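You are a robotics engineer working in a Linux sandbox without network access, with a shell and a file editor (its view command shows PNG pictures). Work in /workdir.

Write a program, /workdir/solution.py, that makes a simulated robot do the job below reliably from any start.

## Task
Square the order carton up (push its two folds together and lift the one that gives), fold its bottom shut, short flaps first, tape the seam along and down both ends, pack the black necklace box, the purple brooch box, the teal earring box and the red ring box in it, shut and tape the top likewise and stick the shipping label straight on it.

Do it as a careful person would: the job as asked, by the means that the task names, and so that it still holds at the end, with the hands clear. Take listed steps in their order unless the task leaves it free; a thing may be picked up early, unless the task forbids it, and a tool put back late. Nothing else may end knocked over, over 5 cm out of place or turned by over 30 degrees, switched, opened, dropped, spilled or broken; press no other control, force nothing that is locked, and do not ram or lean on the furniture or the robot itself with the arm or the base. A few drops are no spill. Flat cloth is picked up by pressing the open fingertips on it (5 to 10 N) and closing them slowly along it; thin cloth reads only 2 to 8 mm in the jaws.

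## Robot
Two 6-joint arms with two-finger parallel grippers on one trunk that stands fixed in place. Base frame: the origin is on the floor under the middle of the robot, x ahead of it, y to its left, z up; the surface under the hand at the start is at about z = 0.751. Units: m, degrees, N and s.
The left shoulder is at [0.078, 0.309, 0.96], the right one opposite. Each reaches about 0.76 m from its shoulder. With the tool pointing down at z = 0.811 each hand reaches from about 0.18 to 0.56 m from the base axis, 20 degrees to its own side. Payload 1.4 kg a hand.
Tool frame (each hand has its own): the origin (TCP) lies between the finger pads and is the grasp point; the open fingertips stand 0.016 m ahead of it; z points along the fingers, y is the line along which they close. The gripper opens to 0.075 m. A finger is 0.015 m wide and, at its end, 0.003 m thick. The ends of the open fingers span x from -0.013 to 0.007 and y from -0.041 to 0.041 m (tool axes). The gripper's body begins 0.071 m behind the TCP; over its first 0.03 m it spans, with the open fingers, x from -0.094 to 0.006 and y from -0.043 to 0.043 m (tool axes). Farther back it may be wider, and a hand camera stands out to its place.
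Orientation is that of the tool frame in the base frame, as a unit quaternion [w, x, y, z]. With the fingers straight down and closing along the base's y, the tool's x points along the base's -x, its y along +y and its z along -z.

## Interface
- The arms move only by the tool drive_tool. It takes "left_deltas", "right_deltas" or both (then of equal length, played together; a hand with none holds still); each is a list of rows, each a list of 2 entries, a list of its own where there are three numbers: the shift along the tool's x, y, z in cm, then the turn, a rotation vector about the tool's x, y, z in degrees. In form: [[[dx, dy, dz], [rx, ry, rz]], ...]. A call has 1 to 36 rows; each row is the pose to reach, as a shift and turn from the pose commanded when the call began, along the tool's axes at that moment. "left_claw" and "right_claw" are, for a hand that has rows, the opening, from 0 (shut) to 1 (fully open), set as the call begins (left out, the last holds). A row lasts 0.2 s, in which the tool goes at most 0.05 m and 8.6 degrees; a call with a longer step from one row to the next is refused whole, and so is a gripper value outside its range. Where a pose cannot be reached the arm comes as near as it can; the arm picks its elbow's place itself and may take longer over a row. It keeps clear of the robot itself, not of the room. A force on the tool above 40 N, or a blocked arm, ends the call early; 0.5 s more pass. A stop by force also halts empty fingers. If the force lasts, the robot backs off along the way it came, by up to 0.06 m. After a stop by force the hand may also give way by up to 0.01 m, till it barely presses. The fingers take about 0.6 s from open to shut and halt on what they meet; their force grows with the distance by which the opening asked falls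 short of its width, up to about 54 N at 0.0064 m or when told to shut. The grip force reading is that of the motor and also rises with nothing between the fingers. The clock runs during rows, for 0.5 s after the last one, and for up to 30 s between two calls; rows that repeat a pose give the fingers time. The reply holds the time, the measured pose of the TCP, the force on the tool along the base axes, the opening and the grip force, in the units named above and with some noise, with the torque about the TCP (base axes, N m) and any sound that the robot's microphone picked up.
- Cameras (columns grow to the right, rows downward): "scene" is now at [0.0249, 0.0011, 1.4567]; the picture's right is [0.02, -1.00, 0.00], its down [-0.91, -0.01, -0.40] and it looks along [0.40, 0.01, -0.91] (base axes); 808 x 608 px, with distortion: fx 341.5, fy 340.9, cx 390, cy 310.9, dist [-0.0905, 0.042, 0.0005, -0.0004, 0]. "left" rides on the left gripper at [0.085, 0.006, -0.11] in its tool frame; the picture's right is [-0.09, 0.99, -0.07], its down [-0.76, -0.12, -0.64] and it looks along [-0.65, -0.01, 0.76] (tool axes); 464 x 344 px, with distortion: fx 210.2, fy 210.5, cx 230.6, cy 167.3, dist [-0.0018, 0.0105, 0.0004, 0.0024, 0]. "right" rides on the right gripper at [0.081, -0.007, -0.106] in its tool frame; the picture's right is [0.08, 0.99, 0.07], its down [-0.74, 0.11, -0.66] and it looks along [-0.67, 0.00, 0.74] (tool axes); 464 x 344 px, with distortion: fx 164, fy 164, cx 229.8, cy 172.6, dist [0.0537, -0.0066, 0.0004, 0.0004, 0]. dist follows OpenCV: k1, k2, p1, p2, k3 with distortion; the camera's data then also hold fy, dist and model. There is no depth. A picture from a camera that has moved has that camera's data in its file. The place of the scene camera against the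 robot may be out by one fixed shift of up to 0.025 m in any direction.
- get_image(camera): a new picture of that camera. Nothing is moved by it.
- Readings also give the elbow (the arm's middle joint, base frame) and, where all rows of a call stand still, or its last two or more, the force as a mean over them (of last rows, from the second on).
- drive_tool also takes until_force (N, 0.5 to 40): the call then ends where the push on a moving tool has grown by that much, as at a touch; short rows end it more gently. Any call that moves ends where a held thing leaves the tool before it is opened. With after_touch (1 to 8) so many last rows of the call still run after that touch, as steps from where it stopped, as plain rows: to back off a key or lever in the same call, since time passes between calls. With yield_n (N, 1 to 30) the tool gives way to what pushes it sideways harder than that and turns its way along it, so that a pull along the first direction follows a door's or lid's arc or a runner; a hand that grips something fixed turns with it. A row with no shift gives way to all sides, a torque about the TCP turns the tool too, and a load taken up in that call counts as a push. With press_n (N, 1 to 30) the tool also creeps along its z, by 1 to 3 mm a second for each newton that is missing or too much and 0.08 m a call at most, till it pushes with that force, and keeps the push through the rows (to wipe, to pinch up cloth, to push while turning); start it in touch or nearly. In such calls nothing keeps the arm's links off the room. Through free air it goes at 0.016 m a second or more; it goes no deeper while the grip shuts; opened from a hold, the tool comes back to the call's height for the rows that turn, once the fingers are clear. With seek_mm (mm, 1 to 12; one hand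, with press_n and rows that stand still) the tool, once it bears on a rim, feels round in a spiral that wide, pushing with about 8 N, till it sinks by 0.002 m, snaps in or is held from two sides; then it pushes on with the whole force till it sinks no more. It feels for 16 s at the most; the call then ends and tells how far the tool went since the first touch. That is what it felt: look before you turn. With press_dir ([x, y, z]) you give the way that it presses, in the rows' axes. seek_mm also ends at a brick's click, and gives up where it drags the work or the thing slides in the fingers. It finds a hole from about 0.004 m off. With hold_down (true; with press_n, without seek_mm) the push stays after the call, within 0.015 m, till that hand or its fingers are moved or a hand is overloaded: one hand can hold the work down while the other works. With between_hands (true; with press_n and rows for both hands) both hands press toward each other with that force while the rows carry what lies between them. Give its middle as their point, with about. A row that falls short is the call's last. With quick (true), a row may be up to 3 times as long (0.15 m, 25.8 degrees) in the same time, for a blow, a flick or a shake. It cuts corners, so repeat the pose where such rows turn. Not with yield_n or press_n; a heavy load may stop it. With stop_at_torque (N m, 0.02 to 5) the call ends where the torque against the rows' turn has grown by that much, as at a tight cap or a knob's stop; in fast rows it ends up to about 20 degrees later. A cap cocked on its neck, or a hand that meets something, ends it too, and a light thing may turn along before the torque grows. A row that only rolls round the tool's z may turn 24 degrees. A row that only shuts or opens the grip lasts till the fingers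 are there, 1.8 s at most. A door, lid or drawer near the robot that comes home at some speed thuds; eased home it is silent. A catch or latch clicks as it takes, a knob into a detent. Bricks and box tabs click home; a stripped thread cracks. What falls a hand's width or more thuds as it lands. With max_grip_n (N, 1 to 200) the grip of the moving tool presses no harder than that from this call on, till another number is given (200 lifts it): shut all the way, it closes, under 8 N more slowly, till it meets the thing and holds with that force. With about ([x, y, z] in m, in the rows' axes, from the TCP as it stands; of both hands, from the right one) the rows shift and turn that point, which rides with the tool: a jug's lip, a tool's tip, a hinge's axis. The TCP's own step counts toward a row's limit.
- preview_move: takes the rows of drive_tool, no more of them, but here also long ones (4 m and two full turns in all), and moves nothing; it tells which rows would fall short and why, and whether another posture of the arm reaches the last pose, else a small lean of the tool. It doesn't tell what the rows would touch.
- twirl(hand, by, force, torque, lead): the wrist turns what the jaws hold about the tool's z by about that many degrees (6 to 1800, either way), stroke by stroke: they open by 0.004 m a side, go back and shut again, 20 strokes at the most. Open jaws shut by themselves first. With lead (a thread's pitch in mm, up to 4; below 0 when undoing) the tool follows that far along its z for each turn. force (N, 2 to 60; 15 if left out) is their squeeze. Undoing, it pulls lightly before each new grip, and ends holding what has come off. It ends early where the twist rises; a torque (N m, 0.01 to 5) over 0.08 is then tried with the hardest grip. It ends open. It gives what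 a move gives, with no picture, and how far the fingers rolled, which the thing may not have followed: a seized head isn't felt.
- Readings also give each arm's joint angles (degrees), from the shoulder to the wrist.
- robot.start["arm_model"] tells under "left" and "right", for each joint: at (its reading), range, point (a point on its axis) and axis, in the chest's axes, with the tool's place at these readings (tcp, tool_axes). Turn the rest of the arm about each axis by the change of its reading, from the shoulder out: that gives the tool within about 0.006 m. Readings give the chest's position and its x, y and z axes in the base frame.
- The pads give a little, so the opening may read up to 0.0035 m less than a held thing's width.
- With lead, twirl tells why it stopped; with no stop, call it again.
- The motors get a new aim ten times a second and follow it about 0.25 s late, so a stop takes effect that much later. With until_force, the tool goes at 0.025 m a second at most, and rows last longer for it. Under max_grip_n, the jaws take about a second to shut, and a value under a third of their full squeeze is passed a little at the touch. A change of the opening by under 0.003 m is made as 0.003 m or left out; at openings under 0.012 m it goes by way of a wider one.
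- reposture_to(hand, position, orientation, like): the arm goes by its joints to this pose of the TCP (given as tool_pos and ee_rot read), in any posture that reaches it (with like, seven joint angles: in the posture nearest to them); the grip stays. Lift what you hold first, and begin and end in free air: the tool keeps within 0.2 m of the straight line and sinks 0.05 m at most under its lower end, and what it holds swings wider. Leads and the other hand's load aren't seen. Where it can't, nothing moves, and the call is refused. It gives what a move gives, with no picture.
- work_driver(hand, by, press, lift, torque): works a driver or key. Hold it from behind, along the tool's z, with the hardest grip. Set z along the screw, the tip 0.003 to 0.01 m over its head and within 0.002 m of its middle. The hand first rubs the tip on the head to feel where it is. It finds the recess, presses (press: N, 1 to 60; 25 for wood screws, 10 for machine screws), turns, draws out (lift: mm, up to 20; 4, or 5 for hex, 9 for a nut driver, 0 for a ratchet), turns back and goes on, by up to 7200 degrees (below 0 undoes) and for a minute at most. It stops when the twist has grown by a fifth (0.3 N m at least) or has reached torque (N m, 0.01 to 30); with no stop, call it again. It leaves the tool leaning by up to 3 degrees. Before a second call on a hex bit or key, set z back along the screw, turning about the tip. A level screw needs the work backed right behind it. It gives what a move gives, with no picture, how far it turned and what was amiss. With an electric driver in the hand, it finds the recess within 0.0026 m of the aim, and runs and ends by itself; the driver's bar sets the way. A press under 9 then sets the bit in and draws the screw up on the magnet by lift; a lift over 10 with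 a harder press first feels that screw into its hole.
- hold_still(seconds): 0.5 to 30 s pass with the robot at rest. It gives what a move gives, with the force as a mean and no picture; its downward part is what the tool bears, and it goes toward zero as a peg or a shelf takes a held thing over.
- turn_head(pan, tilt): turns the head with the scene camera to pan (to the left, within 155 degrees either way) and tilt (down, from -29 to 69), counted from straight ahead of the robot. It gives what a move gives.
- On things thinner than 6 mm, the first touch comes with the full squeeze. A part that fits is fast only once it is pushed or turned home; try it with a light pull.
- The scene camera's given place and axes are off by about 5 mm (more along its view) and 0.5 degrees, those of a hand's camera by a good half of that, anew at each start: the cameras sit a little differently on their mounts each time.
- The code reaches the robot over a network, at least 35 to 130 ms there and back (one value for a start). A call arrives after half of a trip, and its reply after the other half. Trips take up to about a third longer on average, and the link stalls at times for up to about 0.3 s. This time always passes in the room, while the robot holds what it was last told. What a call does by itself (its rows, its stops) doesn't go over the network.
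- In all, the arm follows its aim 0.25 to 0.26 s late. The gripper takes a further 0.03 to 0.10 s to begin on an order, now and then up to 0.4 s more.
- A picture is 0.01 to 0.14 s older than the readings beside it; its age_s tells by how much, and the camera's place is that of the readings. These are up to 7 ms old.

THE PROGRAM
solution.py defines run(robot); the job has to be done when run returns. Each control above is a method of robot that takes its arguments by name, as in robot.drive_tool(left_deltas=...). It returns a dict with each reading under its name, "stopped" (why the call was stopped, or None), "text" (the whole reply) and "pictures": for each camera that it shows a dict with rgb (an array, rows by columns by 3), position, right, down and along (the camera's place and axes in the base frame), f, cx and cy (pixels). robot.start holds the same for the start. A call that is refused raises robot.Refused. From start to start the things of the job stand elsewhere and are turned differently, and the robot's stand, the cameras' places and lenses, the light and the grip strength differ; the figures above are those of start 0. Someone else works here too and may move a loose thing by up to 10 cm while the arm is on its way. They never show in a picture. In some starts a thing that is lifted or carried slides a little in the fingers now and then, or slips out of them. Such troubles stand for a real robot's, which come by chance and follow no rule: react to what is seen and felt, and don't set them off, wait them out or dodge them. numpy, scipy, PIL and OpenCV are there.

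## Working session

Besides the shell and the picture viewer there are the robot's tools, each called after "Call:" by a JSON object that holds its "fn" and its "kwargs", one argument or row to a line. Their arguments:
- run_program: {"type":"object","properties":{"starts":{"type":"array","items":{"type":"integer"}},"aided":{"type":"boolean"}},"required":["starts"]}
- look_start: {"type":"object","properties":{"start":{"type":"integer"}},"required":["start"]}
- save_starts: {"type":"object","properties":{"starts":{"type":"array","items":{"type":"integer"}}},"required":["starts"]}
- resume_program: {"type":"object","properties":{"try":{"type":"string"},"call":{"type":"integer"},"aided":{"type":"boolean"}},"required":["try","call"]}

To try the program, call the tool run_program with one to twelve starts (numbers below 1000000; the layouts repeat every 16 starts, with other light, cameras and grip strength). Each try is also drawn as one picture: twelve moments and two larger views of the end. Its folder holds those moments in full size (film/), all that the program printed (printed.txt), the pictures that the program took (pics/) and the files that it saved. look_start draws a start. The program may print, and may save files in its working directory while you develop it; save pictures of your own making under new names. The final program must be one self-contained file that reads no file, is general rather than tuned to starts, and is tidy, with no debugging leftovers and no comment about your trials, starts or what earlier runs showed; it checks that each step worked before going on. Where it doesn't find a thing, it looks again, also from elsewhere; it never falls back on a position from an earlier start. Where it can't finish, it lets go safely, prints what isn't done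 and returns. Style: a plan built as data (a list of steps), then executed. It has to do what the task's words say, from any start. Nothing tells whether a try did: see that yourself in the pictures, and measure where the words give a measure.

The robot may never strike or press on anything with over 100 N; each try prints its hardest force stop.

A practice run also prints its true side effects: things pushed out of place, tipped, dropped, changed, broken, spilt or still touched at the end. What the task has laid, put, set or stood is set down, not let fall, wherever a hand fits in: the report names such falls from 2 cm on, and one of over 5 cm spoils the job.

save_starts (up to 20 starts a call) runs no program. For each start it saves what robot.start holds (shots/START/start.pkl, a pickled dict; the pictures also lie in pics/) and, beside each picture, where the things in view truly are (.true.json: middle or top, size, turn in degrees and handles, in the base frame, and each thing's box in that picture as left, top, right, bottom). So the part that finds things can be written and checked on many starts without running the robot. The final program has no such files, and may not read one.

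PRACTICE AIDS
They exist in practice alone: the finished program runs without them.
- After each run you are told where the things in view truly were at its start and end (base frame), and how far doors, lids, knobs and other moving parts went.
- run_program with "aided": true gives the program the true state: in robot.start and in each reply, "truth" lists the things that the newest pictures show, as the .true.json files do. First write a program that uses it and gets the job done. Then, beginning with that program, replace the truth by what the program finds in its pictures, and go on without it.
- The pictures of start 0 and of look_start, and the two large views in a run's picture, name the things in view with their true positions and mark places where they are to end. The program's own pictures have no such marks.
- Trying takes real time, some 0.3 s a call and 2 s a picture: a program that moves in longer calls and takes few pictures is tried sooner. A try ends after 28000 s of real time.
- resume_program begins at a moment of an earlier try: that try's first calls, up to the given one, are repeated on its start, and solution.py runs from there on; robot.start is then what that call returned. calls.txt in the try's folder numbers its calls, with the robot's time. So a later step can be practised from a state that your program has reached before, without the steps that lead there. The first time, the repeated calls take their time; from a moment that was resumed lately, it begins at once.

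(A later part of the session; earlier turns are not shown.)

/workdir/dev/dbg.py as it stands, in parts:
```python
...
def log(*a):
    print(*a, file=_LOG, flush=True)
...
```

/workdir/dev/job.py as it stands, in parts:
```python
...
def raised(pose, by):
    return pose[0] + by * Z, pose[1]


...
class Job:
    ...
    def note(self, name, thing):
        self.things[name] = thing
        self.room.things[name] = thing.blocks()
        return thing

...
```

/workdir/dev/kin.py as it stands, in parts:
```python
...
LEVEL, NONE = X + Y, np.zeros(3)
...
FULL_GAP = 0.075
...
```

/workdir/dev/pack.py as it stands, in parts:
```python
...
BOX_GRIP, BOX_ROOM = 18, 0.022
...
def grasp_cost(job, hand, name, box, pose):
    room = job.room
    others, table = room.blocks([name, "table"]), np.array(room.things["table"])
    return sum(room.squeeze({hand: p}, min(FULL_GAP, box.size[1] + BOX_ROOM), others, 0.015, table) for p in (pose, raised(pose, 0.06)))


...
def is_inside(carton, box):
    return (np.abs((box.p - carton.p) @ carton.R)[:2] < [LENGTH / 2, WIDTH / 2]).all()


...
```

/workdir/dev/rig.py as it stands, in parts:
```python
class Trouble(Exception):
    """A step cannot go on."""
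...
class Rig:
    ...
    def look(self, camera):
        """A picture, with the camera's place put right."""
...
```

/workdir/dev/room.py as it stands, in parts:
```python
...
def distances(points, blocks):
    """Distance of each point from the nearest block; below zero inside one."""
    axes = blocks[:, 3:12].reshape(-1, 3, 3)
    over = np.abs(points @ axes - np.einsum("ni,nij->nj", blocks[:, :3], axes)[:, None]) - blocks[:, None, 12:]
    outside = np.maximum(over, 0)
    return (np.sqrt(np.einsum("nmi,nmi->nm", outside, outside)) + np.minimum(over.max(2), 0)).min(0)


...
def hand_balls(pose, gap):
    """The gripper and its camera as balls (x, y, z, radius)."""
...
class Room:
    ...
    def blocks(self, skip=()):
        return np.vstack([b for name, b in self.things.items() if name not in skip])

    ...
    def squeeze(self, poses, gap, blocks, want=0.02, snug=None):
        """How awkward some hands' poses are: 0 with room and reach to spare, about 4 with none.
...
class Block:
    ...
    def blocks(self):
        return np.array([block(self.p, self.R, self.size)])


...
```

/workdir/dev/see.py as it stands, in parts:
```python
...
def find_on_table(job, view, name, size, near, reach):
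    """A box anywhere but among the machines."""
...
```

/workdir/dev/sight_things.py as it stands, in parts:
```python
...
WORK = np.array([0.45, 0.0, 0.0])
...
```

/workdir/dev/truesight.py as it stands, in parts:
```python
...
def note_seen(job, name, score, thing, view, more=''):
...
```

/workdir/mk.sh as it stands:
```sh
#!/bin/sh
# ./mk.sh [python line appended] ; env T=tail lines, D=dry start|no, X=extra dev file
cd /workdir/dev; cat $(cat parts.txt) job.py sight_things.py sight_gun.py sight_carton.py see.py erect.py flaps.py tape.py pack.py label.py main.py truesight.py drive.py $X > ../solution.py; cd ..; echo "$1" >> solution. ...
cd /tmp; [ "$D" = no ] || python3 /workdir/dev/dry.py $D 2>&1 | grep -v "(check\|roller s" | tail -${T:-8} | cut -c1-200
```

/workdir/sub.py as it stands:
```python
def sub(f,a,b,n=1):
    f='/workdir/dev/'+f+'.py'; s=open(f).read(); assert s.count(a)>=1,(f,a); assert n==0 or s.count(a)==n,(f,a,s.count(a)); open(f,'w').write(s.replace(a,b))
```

```bash
cd /workdir && cat dev/room.py && cat dev/job.py
```

```text
# ---------------------------------------------------------------- shapes and clearances

TABLE_DEPTH = 0.478


def block(centre, axes, size):
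    """A box as one row of numbers: middle, axes, half sizes."""
    return np.r_[centre, np.ravel(axes), np.asarray(size) / 2]


def distances(points, blocks):
    """Distance of each point from the nearest block; below zero inside one."""
    axes = blocks[:, 3:12].reshape(-1, 3, 3)
    over = np.abs(points @ axes - np.einsum("ni,nij->nj", blocks[:, :3], axes)[:, None]) - blocks[:, None, 12:]
    outside = np.maximum(over, 0)
    return (np.sqrt(np.einsum("nmi,nmi->nm", outside, outside)) + np.minimum(over.max(2), 0)).min(0)


def skin(sections, spacing=0.011):
    """Points on a body given by its sections (z, x from, x to, y from, y to)."""
    points = []
    for a, b in zip(sections, sections[1:]):
        for z, x0, x1, y0, y1 in np.linspace(a, b, math.ceil(np.abs(np.subtract(a, b)).max() / spacing) + 1):
            xs, ys = (np.linspace(lo, hi, math.ceil((hi - lo) / spacing) + 1) for lo, hi in ((x0, x1), (y0, y1)))
            points += [(x, y, z) for x in xs for y in ys if x in (x0, x1) or y in (y0, y1)]
    return np.unique(np.round(points, 5), axis=0)


FINGER = skin([(0.015, -0.008, 0.007, 0, 0.003), (0, -0.02, 0.007, 0, 0.006), (-0.02, -0.04, 0.007, 0, 0.012),
               (-0.038, -0.06, 0.007, 0, 0.021), (-0.052, -0.095, 0.007, 0, 0.03)])
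PALM = skin([(-0.057, -0.095, 0.007, -0.045, 0.045), (-0.085, -0.095, 0.007, -0.045, 0.045)], 0.016)
KNOBS = np.array([(-0.044, 0, z, 0.031) for z in (-0.1, -0.125, -0.15, -0.175)]
                 + [(x, 0, -0.122, 0.012) for x in (0, 0.02, 0.04, 0.06)] + [(0.095, 0, -0.123, 0.021)])


def hand_balls(pose, gap):
    """The gripper and its camera as balls (x, y, z, radius)."""
    finger = FINGER + [0, gap / 2, 0]
    points = np.vstack([finger, finger * [1, -1, 1], PALM])
    balls = np.vstack([np.c_[points, np.zeros(len(points))], KNOBS])
    balls[:, :3] = balls[:, :3] @ pose[1].T + pose[0]
    return balls


def link_balls(kin, q):
    """Upper arm, forearm and wrist as balls."""
    shoulder, elbow, pitch, wrist, _, _ = kin.links(q)
    across = turn(Z, q[0])[:, 1]
    corner = elbow + 0.06 * turn(across, kin.BEND - 90) @ unit(pitch - elbow)
    motor = wrist + 0.063 * cross(wrist - pitch, across) / kin.WRIST
    return np.vstack([np.linspace(np.r_[a, ra], np.r_[b, rb], n) for a, ra, b, rb, n in (
        ((shoulder + elbow) / 2, 0.04, elbow, 0.05, 4), (corner, 0.045, pitch, 0.04, 8), (pitch, 0.042, motor, 0.032, 3),
        (wrist, 0.032, motor, 0.032, 3), (motor, 0.032, motor + (pitch - wrist) * 0.6, 0.036, 2))])


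def filled(blocks, spacing=0.025):
    """Points all over some blocks."""
    points = []
    for b in blocks:
        grid = np.meshgrid(*(np.linspace(-h, h, math.ceil(2 * h / spacing) + 1) if h > 0.002 else [0] for h in b[12:]))
        points.append(b[:3] + np.reshape(grid, (3, -1)).T @ b[3:12].reshape(3, 3).T)
    return np.vstack(points)


def tune(cost, usual, spread, rounds=7, batch=30):
    """The values near the usual ones for which a cost is least, and that cost."""
    usual, spread = np.array(usual, float), np.array(spread, float)
    dice = np.random.default_rng(0)
    tried = [(cost(usual), np.zeros(len(usual)))]
    width = np.full(len(usual), 1.2)
    for k in range(rounds if tried[0][0] > 0.02 else 0):
        for _ in range(batch if k else 2 * batch):
            x = tried[dice.integers(min(len(tried), 4)) if k else 0][1] + width * dice.standard_normal(len(usual))
            if k == 0 or 0.1 * x @ x < tried[3][0]:
                tried.append((cost(usual + x * spread) + 0.1 * x @ x, x))
        tried.sort(key=lambda t: t[0])
        width = 0.4 * width + 0.4 * np.std([x for _, x in tried[:6]], 0)
    total, x = tried[0]
    return usual + x * spread, total - 0.1 * x @ x


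class Room:
    """What stands around, and moves that keep clear of it."""

    def __init__(self, rig, level):
        self.rig, self.level = rig, level
        self.things = {"table": [block([0.9, 0, level - 0.1], np.eye(3), [1.6, 3, 0.2])],
                       "robot": [block([0.035, 0, 0.85], np.eye(3), [0.25, 0.87, 0.106]),
                                 block([-0.04, 0, 1.2], np.eye(3), [0.08, 0.08, 0.62]),
                                 block([0.02, 0, 1.46], np.eye(3), [0.14, 0.16, 0.12])]}
        self.load, self.carried = {h: np.zeros((0, 3)) for h in HANDS}, {}

    def blocks(self, skip=()):
        return np.vstack([b for name, b in self.things.items() if name not in skip])

    def space(self, points, name):
        """How far some points of a thing lie from all other things, taken to reach far down, and its lowest from the table's edge."""
        blocks, (back,) = self.blocks([name, "table"]), self.things["back"]
        blocks[:, [2, 14]] += [-0.1, 0.1]
        normal = back[3:12:3]
        before = ((back[:3] - points * LEVEL - self.level * Z) @ normal - back[12]) / np.hypot(*normal[:2])
        edge = np.where(points[..., 2] < self.level + 0.015, TABLE_DEPTH + 0.025 - before, 1)
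        return np.minimum(distances(points.reshape(-1, 3), blocks).reshape(edge.shape), edge)

    def carry(self, hand, name):
        """From now on a thing rides with a hand."""
        p, R = self.rig.arm[hand].pose
        self.load[hand], self.carried[hand] = (filled(self.things.pop(name)) - p) @ R, name

    def drop(self, hand):
        self.load[hand], self.rig.arm[hand].weight = np.zeros((0, 3)), 0.0
        self.carried.pop(hand, None)

    def balls(self, hand, q, gap=None):
        arm = self.rig.arm[hand]
        p, R = pose = arm.true_pose(q, 0)
        load = self.load[hand] @ R.T + p
        return np.vstack([link_balls(arm.kin, q + arm.zero) + np.r_[arm.shift, 0], np.c_[load, np.zeros(len(load))],
                          hand_balls(pose, arm.gap if gap is None else gap)])

    def clearance(self, hand, q, gap, blocks):
        """An arm's balls and their distance from some blocks. The robot judges the way to its own body by its readings."""
        balls = self.balls(hand, q, gap)
        clear = (distances(balls[:, :3], blocks) - balls[:, 3]).min()
        if clear < 0.04:
            read = hand_balls(self.rig.arm[hand].kin.pose(q), gap)
            clear = min(clear, (distances(read[:, :3], np.array(self.things["robot"])) - read[:, 3]).min())
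        return balls, clear

    @staticmethod
    def between(a, b):
        """Clearance between two arms, beyond what the robot itself insists on."""
        a, b = (s[(s[:, 3] > 0) | (np.arange(len(s)) % 3 == 0)] for s in (a, b))
        ra, rb = (s[:, 3] + 0.03 * (s[:, 3] >= 0.04) for s in (a, b))
        return (cdist(a[:, :3], b[:, :3]) - ra[:, None] - rb).min() - 0.012

    def other(self, hand):
        hand = HANDS[1 - HANDS.index(hand)]
        return self.balls(hand, self.rig.arm[hand].want)

    def squeeze(self, poses, gap, blocks, want=0.02, snug=None):
        """How awkward some hands' poses are: 0 with room and reach to spare, about 4 with none.

        The whole arm should keep `want` from the blocks; `snug` ones may be near the fingertips.
        """
        cost, shapes = 0.0, []
        for hand, pose in poses.items():
            arm = self.rig.arm[hand]
            spare = arm.margin(pose)
            cost += 4 * max(0, 1 - spare / 12) ** 2
            if spare <= 0:
                cost += 8
                continue
            balls, clear = self.clearance(hand, arm.joints(pose), gap[hand] if isinstance(gap, dict) else gap, blocks)
            shapes.append(balls)
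            cost += 4 * max(0, 1 - clear / want) ** 2
            if snug is not None:
                behind = np.clip(np.abs((balls[:, :3] - pose[0]) @ pose[1][:, 2] - TIP[2]) / 4 - 0.007, -0.005, 0.012)
                cost += 4 * max(0, (behind + balls[:, 3] - distances(balls[:, :3], snug)).max() / 0.012) ** 2
        if len(shapes) == 2:
            cost += 4 * max(0, 1 - self.between(*shapes) / 0.025) ** 2
        return cost

    def route(self, hand, goal, gap, want=0.03):
        """Joint angles to pass on a clear way to the goal; where no wide way is found, on a narrow one."""
        arm, blocks, other = self.rig.arm[hand], self.blocks(), self.other(hand)

        def clearance(q):
            balls, clear = self.clearance(hand, q, gap, blocks)
            return min(clear, self.between(balls, other))

        def length(a, b):
            return np.linalg.norm((a - b) * [0.008, 0.008, 0.007, 0.0045, 0.0035, 0.0025])

        ends = [(q, clearance(q) - 0.003) for q in (arm.want, goal)]

        def clear(a, b):
            n = 2 + int(length(a, b) / 0.025)
            for s in sorted(np.arange(1, n + 1), key=lambda i: -(i & -i) - n * (i == n)):
                q = a + (b - a) * s / n
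                if clearance(q) < min(want, *(c + 3 * want * length(q, e) for e, c in ends)):
                    return False
            return True

        if clear(arm.want, goal):
            return [goal]
        dice = np.random.default_rng(0)
        trees = [[arm.want]], [[goal]]
        for tree in trees:
            p, R = arm.true_pose(tree[0][0], 0)
            for up in (0.03, 0.07, 0.12):
                if arm.margin((p + up * Z, R)) > 1 and clear(tree[-1][-1], arm.joints((p + up * Z, R))):
                    tree.append(tree[-1] + [arm.joints((p + up * Z, R))])
        found = [a + b[::-1] for a, b in product(*trees) if clear(a[-1], b[-1])]
        for k in range(0 if found else 600):
            q = arm.want + dice.random() * (goal - arm.want) + [0, -8, -4, 0, 0, 0]
            q = np.clip(q + dice.standard_normal(6) * min(12 + k / 8, 35), arm.kin.LOW + 10, arm.kin.HIGH - 10)
            links = []
            for tree in trees:
                near = min(tree, key=lambda chain: length(chain[-1], q) + 0.05 * len(chain))
                for stop in (q, near[-1] + (q - near[-1]) * min(0.5, 0.08 / length(q, near[-1]))):
                    if stop[2] > 20 and clear(near[-1], stop):
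                        tree.append(near + [stop])
                        links += [tree[-1]] if stop is q else []
                        break
            if len(links) == 2:
                found.append(links[0] + links[1][-2::-1])
                if len(found) == 5:
                    break
        if not found:
            check(want > 0.01, f"the {hand} arm finds no clear way")
            return self.route(hand, goal, gap, 0.005)
        return min(found, key=lambda chain: sum(map(length, chain, chain[1:])))[1:]

    def go(self, hand, goal, claw=None):
        """Through free air to a pose or to joint angles."""
        arm = self.rig.arm[hand]
        goal = arm.joints(goal) if isinstance(goal, tuple) else np.array(goal, float)
        gap = max(arm.gap, FULL_GAP * (claw or 0))
        for _ in range(2):
            step = 0.035 if len(self.load[hand]) else 0.05
            if not self.rig.swing({hand: self.route(hand, goal, gap)}, {} if claw is None else {hand: claw}, step):
                return
        raise Trouble(f"the {hand} arm was stopped on its way")


# ---------------------------------------------------------------- the things of the job

LENGTH, WIDTH, DEPTH, FLAP, CARD = 0.21, 0.145, 0.095, 0.073, 0.003
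LABEL, FEEDER = (0.114, 0.076, 0.0), (0.118, 0.12, 0.075)
BOXES = {"black necklace box": (0.125, 0.042, 0.028), "purple brooch box": (0.085, 0.054, 0.032),
         "teal earring box": (0.07, 0.05, 0.03), "red ring box": (0.048, 0.048, 0.04)}


class Block:
    """A box, the label or its feeder."""

    def __init__(self, p, R, size):
        self.p, self.R, self.size = np.array(p, float), R, np.array(size)

    def shifted(self, x):
        return Block(self.p + [x[0], x[1], 0], turn(Z, x[2]) @ self.R, self.size)

    def blocks(self):
        return np.array([block(self.p, self.R, self.size)])


class Carton:
    """The carton's place and shape.

    Its x runs along the long walls and its z toward the end being worked on (end 0).
    Sides 0 and 2 are the long ones. Flap angles count inward from straight on.
    """

    def __init__(self, p, R, skew=90.0, flaps=0.0):
        self.p, self.R, self.skew = np.array(p, float), R, skew
        self.flaps = np.zeros((2, 4)) + flaps

    @property
    def place(self):
        return np.array([*self.p[:2], bearing(self.R[:, 0])])

    @property
    def lid(self):
        """The middle of the shut flaps' upper face."""
        return self.p + (DEPTH / 2 + 0.002) * Z

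    def moved(self, x, y, yaw):
        return Carton([x, y, self.p[2]], turn(Z, yaw - bearing(self.R[:, 0])) @ self.R, self.skew, self.flaps)

    def shifted(self, x):
        """Changed in place (x, y, yaw), skew and the angles of four flaps."""
        return self.sheared(max(self.skew + x[3], 1.5)).moved(*self.place + x[:3]).folded(*self.flaps[0] + x[4:])

    def folded(self, *angles):
        return Carton(self.p, self.R, self.skew, [angles, self.flaps[1]])

    def sheared(self, skew):
        """With the walls at another angle, side 0 staying where it is."""
        new = Carton(self.p, self.R, skew, self.flaps)
        return Carton(self.p + self.corners()[0] - new.corners()[0], self.R, skew, self.flaps)

    def corners(self):
        """The middles of the four creases between the walls; 0 and 2 are the two folds."""
        u, d = self.R[:, 0] * LENGTH / 2, self.R @ turn(Z, self.skew)[:, 0] * WIDTH / 2
        return self.p + np.array([-u - d, u - d, u + d, d - u])

    def side(self, i):
        """The middle of a wall's inner face, the way it runs and the way out."""
        corners = self.corners()
        a, b = corners[i % 4], corners[(i + 1) % 4]
        along = unit(b - a)
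        return (a + b) / 2, along, cross(along, self.R[:, 2])

    def hinge(self, i, end=0):
        middle, _, out = self.side(i)
        return middle + out * CARD / 2 + self.R[:, 2] * (1 - 2 * end) * (DEPTH / 2 - 0.0035 * (i % 2))

    def flap(self, i, end=0, angle=None):
        """The way from a flap's hinge to its free edge, and the way its outer face looks."""
        a = math.radians(self.flaps[end, i] if angle is None else angle)
        up, out = self.R[:, 2] * (1 - 2 * end), self.side(i)[2]
        return up * math.cos(a) - out * math.sin(a), up * math.sin(a) + out * math.cos(a)

    def blocks(self):
        """Four walls, the four flaps of end 0, the four of end 1."""
        walls, flaps = [], [[], []]
        for i in range(4):
            middle, along, out = self.side(i)
            span = (LENGTH, WIDTH)[i % 2]
            walls.append(block(middle + out * CARD / 2, np.c_[along, self.R[:, 2], out], [span, DEPTH - 0.007 * (i % 2), CARD]))
            for end in (0, 1):
                run, face = self.flap(i, end)
                flaps[end].append(block(self.hinge(i, end) + run * FLAP / 2, np.c_[along, run, face], [span - 0.005, FLAP, CARD]))
        return np.array(walls + flaps[0] + flaps[1])


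class Gun:
    """The tape gun. Its origin is the middle of the roll; x runs from the handle to the nose, z to the hub."""

    ROLLER, HANDLE = np.array([0.1025, -0.0585, 0]), np.array([-0.125, -0.025, 0])
    HUB, GROOVE, RADIUS, HEIGHT = np.array([0, 0, 0.025]), 0.035, 0.056, 0.058
    RESTS = [np.eye(3), turn(X, 180)] + [turn(X, 90) @ turn(Z, spin) for spin in (7, 158, -126)]

    def __init__(self, p, R):
        self.p, self.R = p, R

    def shifted(self, x):
        return Gun(self.p + [x[0], x[1], 0], turn(Z, x[2]) @ self.R)

    def at(self, local):
        return self.p + local @ self.R.T

    def handle(self):
        return Block(self.at(self.HANDLE), self.R, [0.127, 0.02, 0.031])

    def blocks(self):
        return np.array([block(self.at(self.HANDLE), self.R, [0.135, 0.024, 0.04]),
                         block(self.at([0.072, -0.035, 0]), self.R @ turn(Z, -38), [0.1, 0.034, 0.058])]
                        + [block(self.p, self.R @ turn(Z, a), [0.105, 0.052, 0.058]) for a in (0, 45, 90, 135)])


def resting_gun(spot, R):
    """The gun with the middle of its roll over a spot of the table."""
    return Gun(spot + (Gun.HEIGHT / 2 * abs(R[2, 2]) + Gun.RADIUS * np.hypot(*R[:2, 2])) * Z, R)


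# ---------------------------------------------------------------- the job's state and common moves

DOWN = frame(-Z, x=-X)
PARK = {"left": np.array([25.0, 0, 95, 70, 0, 0]), "right": np.array([-45.0, 0, 95, 70, 0, 0])}
LIFT = np.array([0.0, -9, 0, 9, 0, 0])

# The carton's places (x, y, yaw) at which the arms have reach to spare, the best one first.
FOR_SQUARING = 0.395, -0.165, -96
FOR_THE_BOTTOM = np.array(list(product((0.42, 0.405, 0.435, 0.45, 0.462, 0.472), (-0.195, -0.175, -0.215, -0.235), [-47])))
FOR_THE_TOP = np.array(list(product((0.458, 0.44, 0.47, 0.482), (-0.205, -0.18, -0.225), [-48])))
FOR_PACKING = np.array([[0.078, -0.32, swing - 83] + turn(Z, swing) @ (0.337 * X) for swing in sorted(range(-12, 25, 2), key=abs)])


def bearing(v):
    return math.degrees(math.atan2(v[1], v[0]))


def other_hand(hand):
    return HANDS[1 - HANDS.index(hand)]


def raised(pose, by):
    return pose[0] + by * Z, pose[1]


def backed(pose, by):
    return pose[0] - by * pose[1][:, 2], pose[1]


def leaning(way, pitch):
    """Axes of a hand that points down and, by some degrees, along a level direction."""
    return turn(cross(way, Z), pitch) @ frame(-Z, x=-way)


def touch(point, toward, R, gap=0.0):
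    """The pose in which the fingertips' foremost corner in a direction lies at a point."""
    n = np.tanh(8 * toward @ R)
    return point - R @ [0.0075 * n[0] - 0.0005, (gap / 2 + 0.003) * n[1], TIP[2]], R


class Job:
    """The robot, what it knows of the room, and the moves that all steps share."""

    def __init__(self, robot):
        self.rig = Rig(robot)
        self.arm = self.rig.arm
        self.room = Room(self.rig, 0.75)
        self.view = self.tints = self.carton = self.gun_home = self.gun_colours = self.held = self.hold = None
        self.things, self.troubles, self.fallen, self.strip_unfinished = {}, [], set(), False

    def move(self, goals, **options):
        """Straight moves, given as poses by hand or as a list of such."""
        if isinstance(goals, list):
            goals = {h: [g[h] for g in goals] for h in goals[0]}
        push = {h: self.arm[h].push for h in goals}
        stopped = self.rig.line(goals, **options)
        if stopped and "left the tool" in stopped and not any(len(self.room.load[h]) for h in goals):
            push.update(options.get("push", {}))
            goals, push = ({h: v[-1] if isinstance(v, list) else v for h, v in by_hand.items()} for by_hand in (goals, push))
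            stopped = self.rig.line(goals, **{**options, "push": push})
        check(not stopped, f"a move was stopped ({stopped})")

    def go(self, hand, goal, gap=None):
        self.room.go(hand, goal, None if gap is None else gap / FULL_GAP)

    def jaws(self, hands, gap, **options):
        self.rig.grip({h: gap / FULL_GAP for h in ([hands] if isinstance(hands, str) else hands)}, **options)

    def pinch(self, *hands):
        self.jaws(hands, 0)
        check(all(self.arm[h].gap > 0.001 for h in hands), "a flap is not between the fingers")

    def bear(self, **forces):
        """Change what the hands push with, where they are."""
        self.move({h: self.arm[h].aim for h in forces}, rest=2, push=forces)

    def is_parked(self, hand):
        return np.abs(self.arm[hand].want - PARK[hand]).max() < 3

    def park(self, *hands):
        for hand in hands or HANDS:
            if not self.is_parked(hand):
                self.go(hand, PARK[hand])

    def look(self, camera="scene"):
        """A picture in which the arms are left out."""
        self.view = self.rig.look(camera)
        self.view.cover(np.vstack([self.room.balls(hand, arm.bent) for hand, arm in self.arm.items()]))
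        return self.view

    def heard(self, sound):
        return sound in self.rig.reply["text"].partition("heard")[2].partition("\n")[0]

    def expect(self, carton):
        self.carton = carton
        self.room.things["carton"] = carton.blocks()
        return carton

    def note(self, name, thing):
        self.things[name] = thing
        self.room.things[name] = thing.blocks()
        return thing

    def crowding(self, thing, name="carton", want=0.03):
        """How near a thing would come to the others: 0 with room to spare, 4 in touch."""
        shell = filled(thing.blocks(), 0.04)
        return 4 * max(0, 1 - self.room.space(np.vstack([shell, shell + (thing.p - shell) * LEVEL / 2]), name).min() / want) ** 2
```

```bash
cd /workdir && ls runs | tail -14 && grep -n -i "teal\|trouble" runs/113_start571/log.txt | cut -c1-220 | head -60
```

```text
104_start430
104_start441
113_start505
113_start555
113_start564
113_start571
113_start579
113_start606
113_start614
113_start618
113_start629
113_start638
113_start642
113_start644
42:  SEE teal earring box s 2.76 [528 102] y161 ERR [-1 0 -1] 1.1 
53:  tune opening_place [0.488 -0.162 -96] 3.4 0:l>teal 17 1:l>teal 16 5:l>robot15
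65:  tune opening_plan [0.015 35 35 0.026 51 24 10 -0.05] 4.4 0:l>teal 3 1:l>teal 3
75:  tune opening_plan [0.009 31 19 -0.021 50 16 11 -0.043] 4.0 0:l>teal 4 1:l>teal 4
105:  tune opening_plan [0.002 32 22 -0.02 69 16 11 -0.05] 5.8 0:l>teal 2 1:l>teal 2
115:  tune opening_plan [0.019 34 23 0.011 63 23 8 -0.046] 5.0 0:l>teal 3 1:l>teal 3
125:  SEE teal earring box s 2.61 [601 100] y160 ERR [-2 0 -1] -0.8 True
494:  SEE teal earring box s 3.11 [601 99] y163 ERR [-2 -1 -1] 2.3 
497:  SEE teal earring box l 2.80 [601 101] y161 ERR [-2 2 -1] 0.1 
500:TROUBLE pack_box the teal earring box is not between the fingers [2686, 2601] pick_box(job, "left", name, grasp_to_pass)
510:  SEE teal earring box s 2.54 [613 126] y168 ERR [-2 -1 -1] 1.3 True
531:  SEE teal earring box s 2.92 [613 126] y169 ERR [-3 -1 -1] 2.0 
534:  SEE teal earring box l 2.52 [611 129] y170 ERR [-5 2 -1] 3.0 
540:TROUBLE pack_box the teal earring box is not between the fingers [2687, 2621] set_box_down(job, "left", beside_carton(job), handy=True)
570:  SEE teal earring box r 1.51 [428 -328] y86 ERR [-187 -454 35] -81.3 [  7.564 180.    -17.676  -0.004  11.486]
573:  SEE teal earring box r 0.79 [430 -324] y86 ERR [-185 -451 -1] -80.6 
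576:  SEE teal earring box s 2.65 [613 126] y169 ERR [-3 -1 -1] 1.9 
577:TROUBLE take_out_fallen_box the right arm is too short for a move [2673, 2591] pick_box(job, "right", name, partial(grasp_to_pass, hand="right"))
594:  SEE teal earring box r -0.23 [473 -306] y44 ERR [-142 -432 5] 57.3 
596:  SEE teal earring box s 0.28 [388 -344] y141 ERR [-228 -470 5] -26.3 
601:  SEE teal earring box r 1.10 [429 -327] y86 ERR [-187 -453 5] -81.2 
606:  SEE teal earring box l -0.39 [386 -338] y-7 ERR [-229 -464 5] 6.1 
616:  SEE teal earring box s 3.00 [613 126] y168 ERR [-3 -1 -1] 1.5 
619:  SEE teal earring box l 2.64 [611 128] y168 ERR [-5 2 -1] 1.0 
630:  SEE teal earring box s 2.89 [402 -93] y129 ERR [1 1 -1] -0.9 
633:  SEE teal earring box r 3.85 [401 -93] y130 ERR [-1 1 -1] -0.3 
651:  SEE teal earring box r 2.93 [445 -419] y85 ERR [0 -1 -2] -0.8 
```

```bash
cd /workdir && sed -n 486,542p runs/113_start571/log.txt | cut -c1-200; cat dev/drive.py | head -70
```

```text
>> 6 0 place_carton
PIC 340s 
  SEE carton s 0.60 [406 -367] y-91 sk93 [0 0 1 1] ERR [1 -1 -1] 0.0 sk0 [0 0 -1 0] 
CHECKPOINT place_carton 1.0 s 340
>> 6 1 take_out_fallen_box
CHECKPOINT take_out_fallen_box 0.0 s 340
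>> 6 2 pack_box
PIC 341s 
  SEE teal earring box s 3.11 [601 99] y163 ERR [-2 -1 -1] 2.3 
#342 t=596 l[607 96 838] e[2 -1 -2] f[1 0 -1] g71.8  
PIC 343l 
  SEE teal earring box l 2.80 [601 101] y161 ERR [-2 2 -1] 0.1 
#344 t=598 l[605 98 802] e[0 -2 22] f[5 -1 -9] g71.6  label[0.689,0.095,0.829] y-95 t0
#345 t=604 l[609 97 792] e[4 -3 12] f[2 0 -5] g0.6  label[0.689,0.095,0.828] y-95 t0
TROUBLE pack_box the teal earring box is not between the fingers [2686, 2601] pick_box(job, "left", name, grasp_to_pass)
PIC 346s 
>> 6 - let_go
#348 t=606 l[609 97 792] e[5 -3 12] f[2 0 -5] g0.6  
#349 t=608 l[608 93 793] e[3 -7 13] f[3 0 -7] g15.6  
#350 t=609 l[604 98 827] e[-1 -2 -3] f[0 0 0] g15.6  
#351 t=612 l[325 413 1014] e[2 -4 -1] f[0 0 1] g15.6  
>> 6 - look_again
PIC 352s 
  SEE carton s 0.60 [406 -367] y-91 sk93 [0 0 1 1] ERR [1 -1 -1] -0.0 sk0 [1 0 -1 0] 
  SEE teal earring box s 2.54 [613 126] y168 ERR [-2 -1 -1] 1.3 True
  SEE red ring box s 2.25 [596 178] y74 ERR [-2 -2 -1] -3.8 True
PIC 353s 
  SEE tape gun s 0.50 [575 -425] y-141 A ERR [-4 1 -1] 180.0 
PIC 354s 
  SEE tape gun s 0.50 [575 -425] y-140 A ERR [-4 1 -1] -179.0 
#355 t=617 r[510 -431 987] e[-2 0 0] f[1 0 0] g74.8  
#356 t=618 r[511 -431 988] e[-2 1 1] f[1 0 -1] g74.8  
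PIC 357r 
#358 t=621 r[260 -513 1019] e[2 -2 -1] f[0 0 1] g74.8  
  SEE tape gun r 0.99 [575 -429] y39 A ERR [-4 -3 -1] -0.0 
>> 6 - is_packed
   NO
>> 6 0 place_carton
PIC 359s 
  SEE carton s 0.60 [406 -367] y-91 sk93 [1 0 1 1] ERR [1 -1 -1] -0.0 sk0 [1 0 -1 0] 
CHECKPOINT place_carton 1.3 s 359
>> 6 1 take_out_fallen_box
CHECKPOINT take_out_fallen_box 0.0 s 359
>> 6 2 pack_box
PIC 360s 
  SEE teal earring box s 2.92 [613 126] y169 ERR [-3 -1 -1] 2.0 
#361 t=625 l[619 122 835] e[-4 -1 -4] f[-1 0 2] g71.6  
PIC 362l 
  SEE teal earring box l 2.52 [611 129] y170 ERR [-5 2 -1] 3.0 
#363 t=627 l[619 126 794] e[-2 -1 14] f[5 -1 -6] g71.6  
#364 t=633 l[619 118 794] e[-2 -9 14] f[4 1 -5] g45.8  label[0.69,0.095,0.829] y-95 t0
#365 t=636 l[620 132 829] e[-1 5 0] f[1 -1 -1] g11.0  
  tune set_box_down [0.4 -0.088 138] 7.8 0:lsnug-15@-36
#366 t=639 l[409 -95 829] e[1 0 -1] f[0 0 1] g0.0  label[0.69,0.094,0.828] y-95 t0
TROUBLE pack_box the teal earring box is not between the fingers [2687, 2621] set_box_down(job, "left", beside_carton(job), handy=True)
PIC 367s 
>> 6 - let_go

def enc(v):
    if isinstance(v, (Block, Carton, Gun)): return ('$', type(v).__name__, v.__dict__)
    return {k: enc(w) for k, w in v.items()} if isinstance(v, dict) else v
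def dec(v):
    if isinstance(v, tuple) and len(v) == 3 and isinstance(v[0], str) and v[0] == '$':
        o = object.__new__(globals()[v[1]]); o.__dict__.update(v[2]); return o
    return {k: dec(w) for k, w in v.items()} if isinstance(v, dict) else v
def mark(job, name, at=None):
    checkpoint(job.rig, name, z0=job.room.level, at=at, job=enc({k: v for k, v in job.__dict__.items() if k not in ('rig', 'arm', 'room', 'view')}), room={k: v for k, v in job.room.__dict__.items() if k != 'rig'})
def resumed(robot, run, n, base=None):
    g, ex = restore(robot, run, n, base); job = Job(g.robot); job.rig = g; job.arm = g.arm
    if 'job' not in ex: furnish(job, ex['z0'], ex['points']); return job, (0, 1)
    job.__dict__.update(dec(ex['job'])); job.room = Room(g, ex['z0']); job.room.__dict__.update(ex['room'])
    job.troubles = []
    if 'boxes' in job.__dict__: job.things = dict(job.__dict__.pop('boxes'), gun=job.__dict__.pop('gun'))
    return job, ex['at']
WATCH = {}
def watch(job):
    play = job.rig.play
    def low(k, v):
        if v < WATCH.get(k, (9e9,))[0]:
            f = sys._getframe(2)
            while f.f_code.co_name in ('line', 'swing', 'move', 'go', 'bear', 'park', 'roll', 'lay', 'lift', 'carry', 'fold'): f = f.f_back
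            WATCH[k] = v, f.f_lineno
    def watched(paths, *a, **k):
        room = job.room; n = max(map(len, paths.values()))
        for i in range(n - 1, -1, -2):
            q = {h: paths[h][min(i, len(paths[h]) - 1)] if h in paths else job.arm[h].want for h in HANDS}; balls = {h: room.balls(h, q[h]) for h in HANDS}
            low('arms', 1000 * min(room.between(link_balls(job.arm[h].kin, q[h]), balls[other_hand(h)]) for h in HANDS))
            for h in paths:
                A = job.arm[h]; low(h[0] + 'm', 2.5 * A.margin(A.true_pose(q[h], 0))); b = balls[h]
                for name, t in room.things.items():
                    if name not in ('carton', 'table') and distances(A.true_pose(q[h], 0)[0][None], np.array(t))[0] > 0.012: low(h[0] + '>' + name[:5], 1000 * (distances(b[:, :3], np.array(t)) - b[:, 3]).min())
        return play(paths, *a, **k)
    job.rig.play = watched
def watched(limit=9):
    s = ' '.join('%s%.0f@%d' % (k, v / (2.5 if k[1:] == 'm' else 1), n) for k, (v, n) in WATCH.items() if v < limit); WATCH.clear(); return s
class Enough(Exception): pass
def drive(job, at=(0, 0), until=(99, 0)):
    import traceback
    def wrap(k, i, action):
        name = getattr(action, 'func', action).__name__
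        def wrapped(job):
            if i is not None and not job.troubles:
                if (k, i) < at: return
                if (k, i) >= until: raise Enough
            t = time.process_time(); log('>>', k, '-' if i is None else i, name)
            try:
                if (k, i) in FORCE: FORCE.pop((k, i))(job)
                r = (job.park() or True) if i is None and is_dry(job) else action(job)
            except (Trouble, job.rig.robot.Refused) as e:
                tb = traceback.extract_tb(e.__traceback__); log('TROUBLE', name, e, [f.lineno for f in tb][1:3], tb[1].line[:90]); print('TROUBLE', k, name, e, '#%d' % _N[0]) if _LOG else None
                if _LOG: job.rig.look('scene')
                raise
            if w := watched(): log('   WATCH', w)
            if r is not None and not r: log('   NO'); print('NO', k, name)
            if i is not None: mark(job, '%s %.1f s' % (name, time.process_time() - t), (k, i + 1))
            return r
        return wrapped
    plain = {n: globals()[n] for n in ('let_go', 'look_again')}
    with suppress(Enough):
        for k, step in list(enumerate(PLAN))[at[0]:]:
            globals().update({n: wrap(k, None, f) for n, f in plain.items()})
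            if not attempt(job, Step(step.what, [wrap(k, i, a) for i, a in enumerate(step.actions)], wrap(k, None, step.worked))):
                with suppress(Trouble, job.rig.robot.Refused): let_go(job)
                print('GIVEN UP', k); return
        log('ALL DONE'); print('ALL DONE') if _LOG else None
def run(robot):
    if hasattr(type(robot), 'DRY') and not RESUME:
```

```bash
cd /workdir && cat > /tmp/e.py <<'EOP'
from sub import sub
sub('pack', '''    room = job.room
    others, table = room.blocks([name, "table"]), np.array(room.things["table"])
    return sum(room.squeeze({hand: p}, min(FULL_GAP, box.size[1] + BOX_ROOM), others, 0.015, table) for p in (pose, raised(pose, 0.06)))
''', '''    """How awkward a grasp is. The feeder, which does not give way, counts once more."""
    room, gap = job.room, min(FULL_GAP, box.size[1] + BOX_ROOM)
    others, table, balls = room.blocks([name, "table"]), np.array(room.things["table"]), hand_balls(pose, gap)
    from_feeder = (distances(balls[:, :3], room.things["feeder"]) - balls[:, 3]).min()
    return (sum(room.squeeze({hand: p}, gap, others, 0.015, table) for p in (pose, raised(pose, 0.06)))
            + 4 * max(0, 1 - from_feeder / 0.012) ** 2)
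''')
sub('pack', '''    """A box that has slipped from the fingers into the carton is taken out again, to be packed properly."""
    if name not in job.fallen:
        return
    job.fallen.remove(name)
''', '''    """A box that has slipped from the fingers is looked for; from the carton it is taken out again, to be packed properly."""
    if name not in job.fallen:
        return
    job.fallen.remove(name)
    score, box = find_on_table(job, job.look(), name, job.things[name].size, WORK, 0.4)
    note_seen(job, name, score, box, job.view, 'on the table?')
    if score > 2 and not is_inside(job.carton, box):
        job.note(name, box)
        return
''')
EOP
PYTHONPATH=. python3 /tmp/e.py; grep -n '"feeder"' dev/*.py | grep -v exp | cut -c1-170; D=no ./mk.sh "RESUME=((113,571),340); UNTIL=(7,0)"; sed -n 70,100p dev/drive.py | cut -c1-220
```

```text
dev/label.py:21:    grip, blocks = label.p - (LABEL[0] / 2 - LABEL_BITE) * way, room.blocks(["label", "feeder"])
dev/pack.py:28:    from_feeder = (distances(balls[:, :3], room.things["feeder"]) - balls[:, 3]).min()
dev/see.py:59:        back, feeder = (distances(places, np.array(job.room.things[machine])) for machine in ("back", "feeder"))
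dev/see.py:126:    job.note("feeder", Block(label.p + label.R @ [0.026, 0, -FEEDER[2] / 2], label.R, FEEDER))
    if hasattr(type(robot), 'DRY') and not RESUME:
        n = int(sys.argv[1]) % 16 if len(sys.argv) > 1 else 3; job, at = resumed(robot, (60 + n // 8, 16 + n), 42); at = (1, 0)
    elif RESUME: job, at = resumed(robot, *RESUME)
    else: job, at = Job(Counted(robot)), (0, 0); note_truth(robot.start)
    if is_dry(job): watch(job); go_dry(); globals().update(TRIES=1)
    try: drive(job, AT or at, UNTIL)
    except Exception as e:
        import traceback; log(traceback.format_exc()); print('CRASH', repr(e)[:200], [(f.name, f.lineno) for f in traceback.extract_tb(e.__traceback__)][4:])
    if BYE: job.rig.swing(both(np.array([-100., -20, 60, 0, 0, 0]))); bye(job.rig)
def fail(job): raise Trouble('forced')
RESUME, AT, UNTIL, FORCE, BYE = None, None, (99, 0), {}, False
```

Call:
{"fn": "resume_program", "kwargs": {
  "try": "113_start571",
  "call": 340,
  "aided": true
}}

```text
start 571: the program ran to its end; ended at 675 s after 48 calls; force stops 0; side effects: none; picture: runs/114_start571/film.png
truly, at the start (base frame, m): black necklace box middle [0.503, 0.251, 0.767], turned 124.0 degrees; order carton inside top [0.503, -0.051, 0.829], turned -135.0 degrees; purple brooch box middle [0.437, 0.131, 0.769], turned 19.0 degrees; teal earring box middle [0.532, 0.101, 0.768], turned -110.0 degrees; red ring box middle [0.6, 0.167, 0.773], turned -106.0 degrees; shipping label middle [0.689, 0.095, 0.828], turned -95.0 degrees; order carton back bottom flap middle [0.371, -0.123, 0.763], turned to 0.0 degrees (shut 90.0, open 0.0); order carton right bottom flap middle [0.35, -0.149, 0.757], turned to -0.0 degrees (shut 90.0, open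 0.0); order carton back wall middle [0.431, -0.183, 0.763], turned to 178.0 degrees (shut 90.0, open 0.0); order carton front bottom flap middle [0.474, -0.021, 0.755], turned to 0.0 degrees (shut 90.0, open 0.0); order carton left bottom flap middle [0.499, 0.0, 0.761], turned to 0.0 degrees (shut 90.0, open 0.0); order carton back top flap middle [0.49, -0.242, 0.763], turned to 0.0 degrees (shut 90.0, open 0.0); order carton left wall middle [0.556, -0.057, 0.761], turned to 2.0 degrees (shut 90.0, open 0.0); order carton front top flap middle [0.593, -0.14, 0.755], turned to 0.0 degrees (shut 90.0, open 0.0); order carton left top flap middle [0.613, -0.114, 0.761], turned to 0.0 degrees (shut 90.0, open 0.0)
truly, at the end (base frame, m): order carton middle [0.335, -0.369, 0.802], turned 89.0 degrees; black necklace box middle [0.369, -0.333, 0.774], turned -10.0 degrees; purple brooch box middle [0.431, -0.32, 0.776], turned -4.0 degrees; teal earring box middle [0.448, -0.422, 0.775], turned -5.0 degrees; red ring box middle [0.6, 0.167, 0.773], turned -106.0 degrees; shipping label middle [0.69, 0.095, 0.828], turned -95.0 degrees; order carton left top flap middle [0.408, -0.474, 0.883], turned to 0.0 degrees (shut 90.0, open 0.0); order carton front top flap middle [0.335, -0.369, 0.886], turned to -0.1 degrees (shut 90.0, open 0.0); order carton left wall middle [0.408, -0.474, 0.802], turned to 87.4 degrees (shut 90.0, open 0.0); order carton back top flap middle [0.484, -0.365, 0.886], turned to -1.5 degrees (shut 90.0, open 0.0); order carton right top flap middle [0.41, -0.261, 0.883], turned to 1.2 degrees (shut 90.0, open 0.0); order carton back wall middle [0.483, -0.365, 0.802], turned to 92.6 degrees (shut 90.0, open 0.0); order carton back bottom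 flap middle [0.446, -0.364, 0.755], turned to 90.2 degrees (shut 90.0, open 0.0); order carton right wall middle [0.41, -0.26, 0.802], turned to 87.4 degrees (shut 90.0, open 0.0); red tape gun middle [0.557, -0.457, 0.782], turned 39.0 degrees
truly, parts that move: order carton back bottom flap turns from 90 (shut) to 0 (open) degrees: 0 at the start, -6.8 to 90.3 on the way, 90.2 at the end; order carton right bottom flap turns from 90 (shut) to 0 (open) degrees: -0 at the start, -2.6 to 165.4 on the way, 89.9 at the end; order carton back wall turns from 90 (shut) to 0 (open) degrees: 178 at the start, 45 to 178 on the way, 92.6 at the end; order carton front bottom flap turns from 90 (shut) to 0 (open) degrees: 0 at the start, -0.9 to 90.4 on the way, 90.2 at the end; order carton left bottom flap turns from 90 (shut) to 0 (open) degrees: 0 at the start, -0.1 to 164.6 on the way, 89.9 at the end; order carton back top flap turns from 90 (shut) to 0 (open) degrees: 0 at the start, -2.2 to 7 on the way, -1.5 at the end; order carton left wall turns from 90 (shut) to 0 (open) degrees: 2 at the start, 2 to 135 on the way, 87.4 at the end; order carton front top flap turns from 90 (shut) to 0 (open) degrees: 0 at the start, -1.3 to 2.3 on the way, -0.1 at the end
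TROUBLE 6 pack_box the teal earring box is not between the fingers #345
NO 6 is_packed
```

```bash
cd /workdir && cat runs/114_start571/log.txt | cut -c1-200 | head -70
```

```text
>> 6 2 pack_box
PIC 341s C[0.335,-0.369,0.802] y89 t90 fbf=90 kbf=90 ktf=1.4 label[0.689,0.095,0.828] y-95 t0 lbf=90 lw=87 rtf=1.2
  SEE teal earring box s 3.11 [601 99] y163 ERR [-2 -1 -1] 2.3 
#342 t=596 l[606 95 837] e[1 -3 -2] f[1 0 -1] g71.8  
PIC 343l 
  SEE teal earring box l 3.05 [604 100] y161 ERR [2 0 -1] 0.3 
#344 t=597 l[608 95 819] e[0 -4 39] f[9 -1 -15] g71.8  label[0.689,0.095,0.829] y-95 t0
#345 t=602 l[610 97 793] e[1 -2 13] f[3 0 -5] g0.0  label[0.689,0.095,0.828] y-95 t0
TROUBLE pack_box the teal earring box is not between the fingers [2694, 2604] pick_box(job, "left", name, grasp_to_pass)
PIC 346s 
>> 6 - let_go
#348 t=605 l[609 96 793] e[1 -2 13] f[3 0 -5] g0.0  
#349 t=606 l[608 95 796] e[0 -4 16] f[4 0 -7] g14.8  label[0.69,0.095,0.829] y-95 t0
#350 t=608 l[606 97 826] e[-2 -2 -4] f[0 0 0] g15.0  label[0.69,0.095,0.828] y-95 t0
#351 t=610 l[324 414 1014] e[2 -4 0] f[0 0 1] g15.0  
>> 6 - look_again
PIC 352s 
  SEE carton s 0.60 [406 -367] y-91 sk93 [1 0 1 1] ERR [1 0 -1] -0.0 sk0 [1 0 -1 0] 
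  SEE teal earring box s 2.80 [598 91] y163 ERR [-2 -1 -1] 1.7 True
PIC 353s 
  SEE tape gun s 0.50 [575 -425] y-140 A ERR [-4 1 -1] -179.0 
PIC 354s 
  SEE tape gun s 0.50 [575 -425] y-141 A ERR [-4 1 -1] 180.0 
#355 t=616 r[510 -430 988] e[-2 1 1] f[1 0 -1] g74.8  gun[0.557,-0.457,0.782] y39 t0
#356 t=616 r[510 -430 987] e[-2 2 1] f[1 -1 -1] g74.8  
PIC 357r 
#358 t=619 r[261 -513 1018] e[3 -3 -2] f[0 0 2] g74.8  
  SEE tape gun r 0.99 [575 -429] y39 A ERR [-4 -3 -1] -0.0 
>> 6 - is_packed
   NO
>> 6 0 place_carton
PIC 359s 
  SEE carton s 0.60 [406 -367] y-91 sk93 [1 0 1 1] ERR [1 0 -1] 0.0 sk0 [1 0 -1 0] 
CHECKPOINT place_carton 1.2 s 359
>> 6 1 take_out_fallen_box
CHECKPOINT take_out_fallen_box 0.0 s 359
>> 6 2 pack_box
PIC 360s 
  SEE teal earring box s 3.20 [598 91] y163 ERR [-2 -1 -1] 1.6 
#361 t=624 l[594 89 839] e[-2 -3 -1] f[1 0 -1] g71.6  
PIC 362l 
  SEE teal earring box l 3.01 [601 91] y161 ERR [1 -1 -1] -0.4 
#363 t=626 l[596 92 783] e[-3 0 3] f[2 0 -3] g71.6  
#364 t=628 l[597 92 778] e[-2 0 -2] f[0 0 -1] g50.2  
#365 t=630 l[598 93 827] e[-1 1 -3] f[-1 0 2] g50.2  label[0.69,0.095,0.831] y-95 t0
#366 t=633 l[393 -83 828] e[0 0 -2] f[0 -1 -1] g50.2  label[0.69,0.095,0.828] y-95 t0 rbf=90
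#367 t=635 l[391 -82 783] e[-1 1 3] f[1 -1 -2] g50.2  
#368 t=636 l[391 -82 777] e[-2 2 -3] f[0 0 0] g68.2  
#369 t=637 l[393 -84 831] e[0 0 1] f[-1 0 1] g68.2  
#370 t=640 l[326 417 1014] e[4 0 -1] f[0 0 1] g68.2  
PIC 371s 
  SEE teal earring box s 3.28 [394 -84] y129 ERR [0 1 -1] -0.8 
#372 t=646 r[400 -97 841] e[-3 -2 -1] f[0 0 1] g71.8  kw=93 rw=87
PIC 373r 
  SEE teal earring box r 3.85 [393 -84] y130 ERR [-1 1 -1] 0.1 
#374 t=648 r[402 -95 781] e[0 0 -1] f[0 0 0] g71.8  
#375 t=650 r[400 -96 777] e[-2 -1 -5] f[0 0 0] g48.8  
#376 t=652 r[400 -96 830] e[-1 -1 -2] f[0 0 1] g48.8  
#377 t=657 r[402 -399 971] e[-1 1 -1] f[0 0 1] g48.8  
PIC 378s 
  SEE carton s 0.59 [406 -367] y-91 sk93 [1 0 1 1] ERR [0 0 -1] -0.3 sk0 [1 0 -1 0] here 0.59 gulf 1
#379 t=661 r[416 -405 798] e[-1 0 -2] f[0 0 1] g48.8  
#380 t=662 r[417 -405 799] e[0 0 -1] f[0 0 1] g60.8  
#381 t=663 r[417 -404 821] e[0 1 -4] f[-1 1 2] g60.8  
#382 t=664 r[417 -412 814] e[-2 1 -2] f[-1 0 1] g60.8  
#383 t=666 r[417 -412 814] e[-2 1 -2] f[-1 0 1] g0.0  
#384 t=668 r[396 -414 799] e[10 -1 8] f[-1 -1 -2] g0.0  ktf=-2.2
#385 t=670 r[413 -412 814] e[-1 1 -1] f[0 0 1] g0.0  ktf=-1.5
#386 t=672 r[402 -399 970] e[-1 1 -2] f[0 0 1] g0.0  
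CHECKPOINT pack_box 3.7 s 386
```

```bash
cd /workdir && cat > /tmp/e.py <<'EOP'
from sub import sub
sub('pack', '''    """How awkward a grasp is. The feeder, which does not give way, counts once more."""
    room, gap = job.room, min(FULL_GAP, box.size[1] + BOX_ROOM)
    others, table, balls = room.blocks([name, "table"]), np.array(room.things["table"]), hand_balls(pose, gap)
    from_feeder = (distances(balls[:, :3], room.things["feeder"]) - balls[:, 3]).min()
    return (sum(room.squeeze({hand: p}, gap, others, 0.015, table) for p in (pose, raised(pose, 0.06)))
            + 4 * max(0, 1 - from_feeder / 0.012) ** 2)
''', '''    room = job.room
    others, table = room.blocks([name, "table"]), np.array(room.things["table"])
    return sum(room.squeeze({hand: p}, min(FULL_GAP, box.size[1] + BOX_ROOM), others, 0.015, table) for p in (pose, raised(pose, 0.06)))


def past_neighbours(job, hand, name, pose):
    """A grasp moved a little to the side if a finger would otherwise come down on another thing."""
    def aside(by):
        return pose[0] + by * pose[1][:, 1] * LEVEL, pose[1]

    return aside(min((0, -0.005, 0.005), key=lambda by: grasp_cost(job, hand, name, job.things[name], aside(by)) + 350 * abs(by)))
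''')
sub('pack', '''        raise Trouble(f"the {name} does not lie still")
''', '''        raise Trouble(f"the {name} does not lie still")
    log('  aside', np.round(1000 * (past_neighbours(job, hand, name, pose)[0] - pose[0])), np.round(job.hold, 3), [round(grasp_cost(job, hand, name, box, (pose[0] + by * pose[1][:, 1] * LEVEL, pose[1])), 1) for by in (-0.005, 0, 0.005)])
    pose = past_neighbours(job, hand, name, pose)
''')
EOP
PYTHONPATH=. python3 /tmp/e.py; D=no ./mk.sh "RESUME=((113,571),340); UNTIL=(7,0)"
```

```text
(no output)
```

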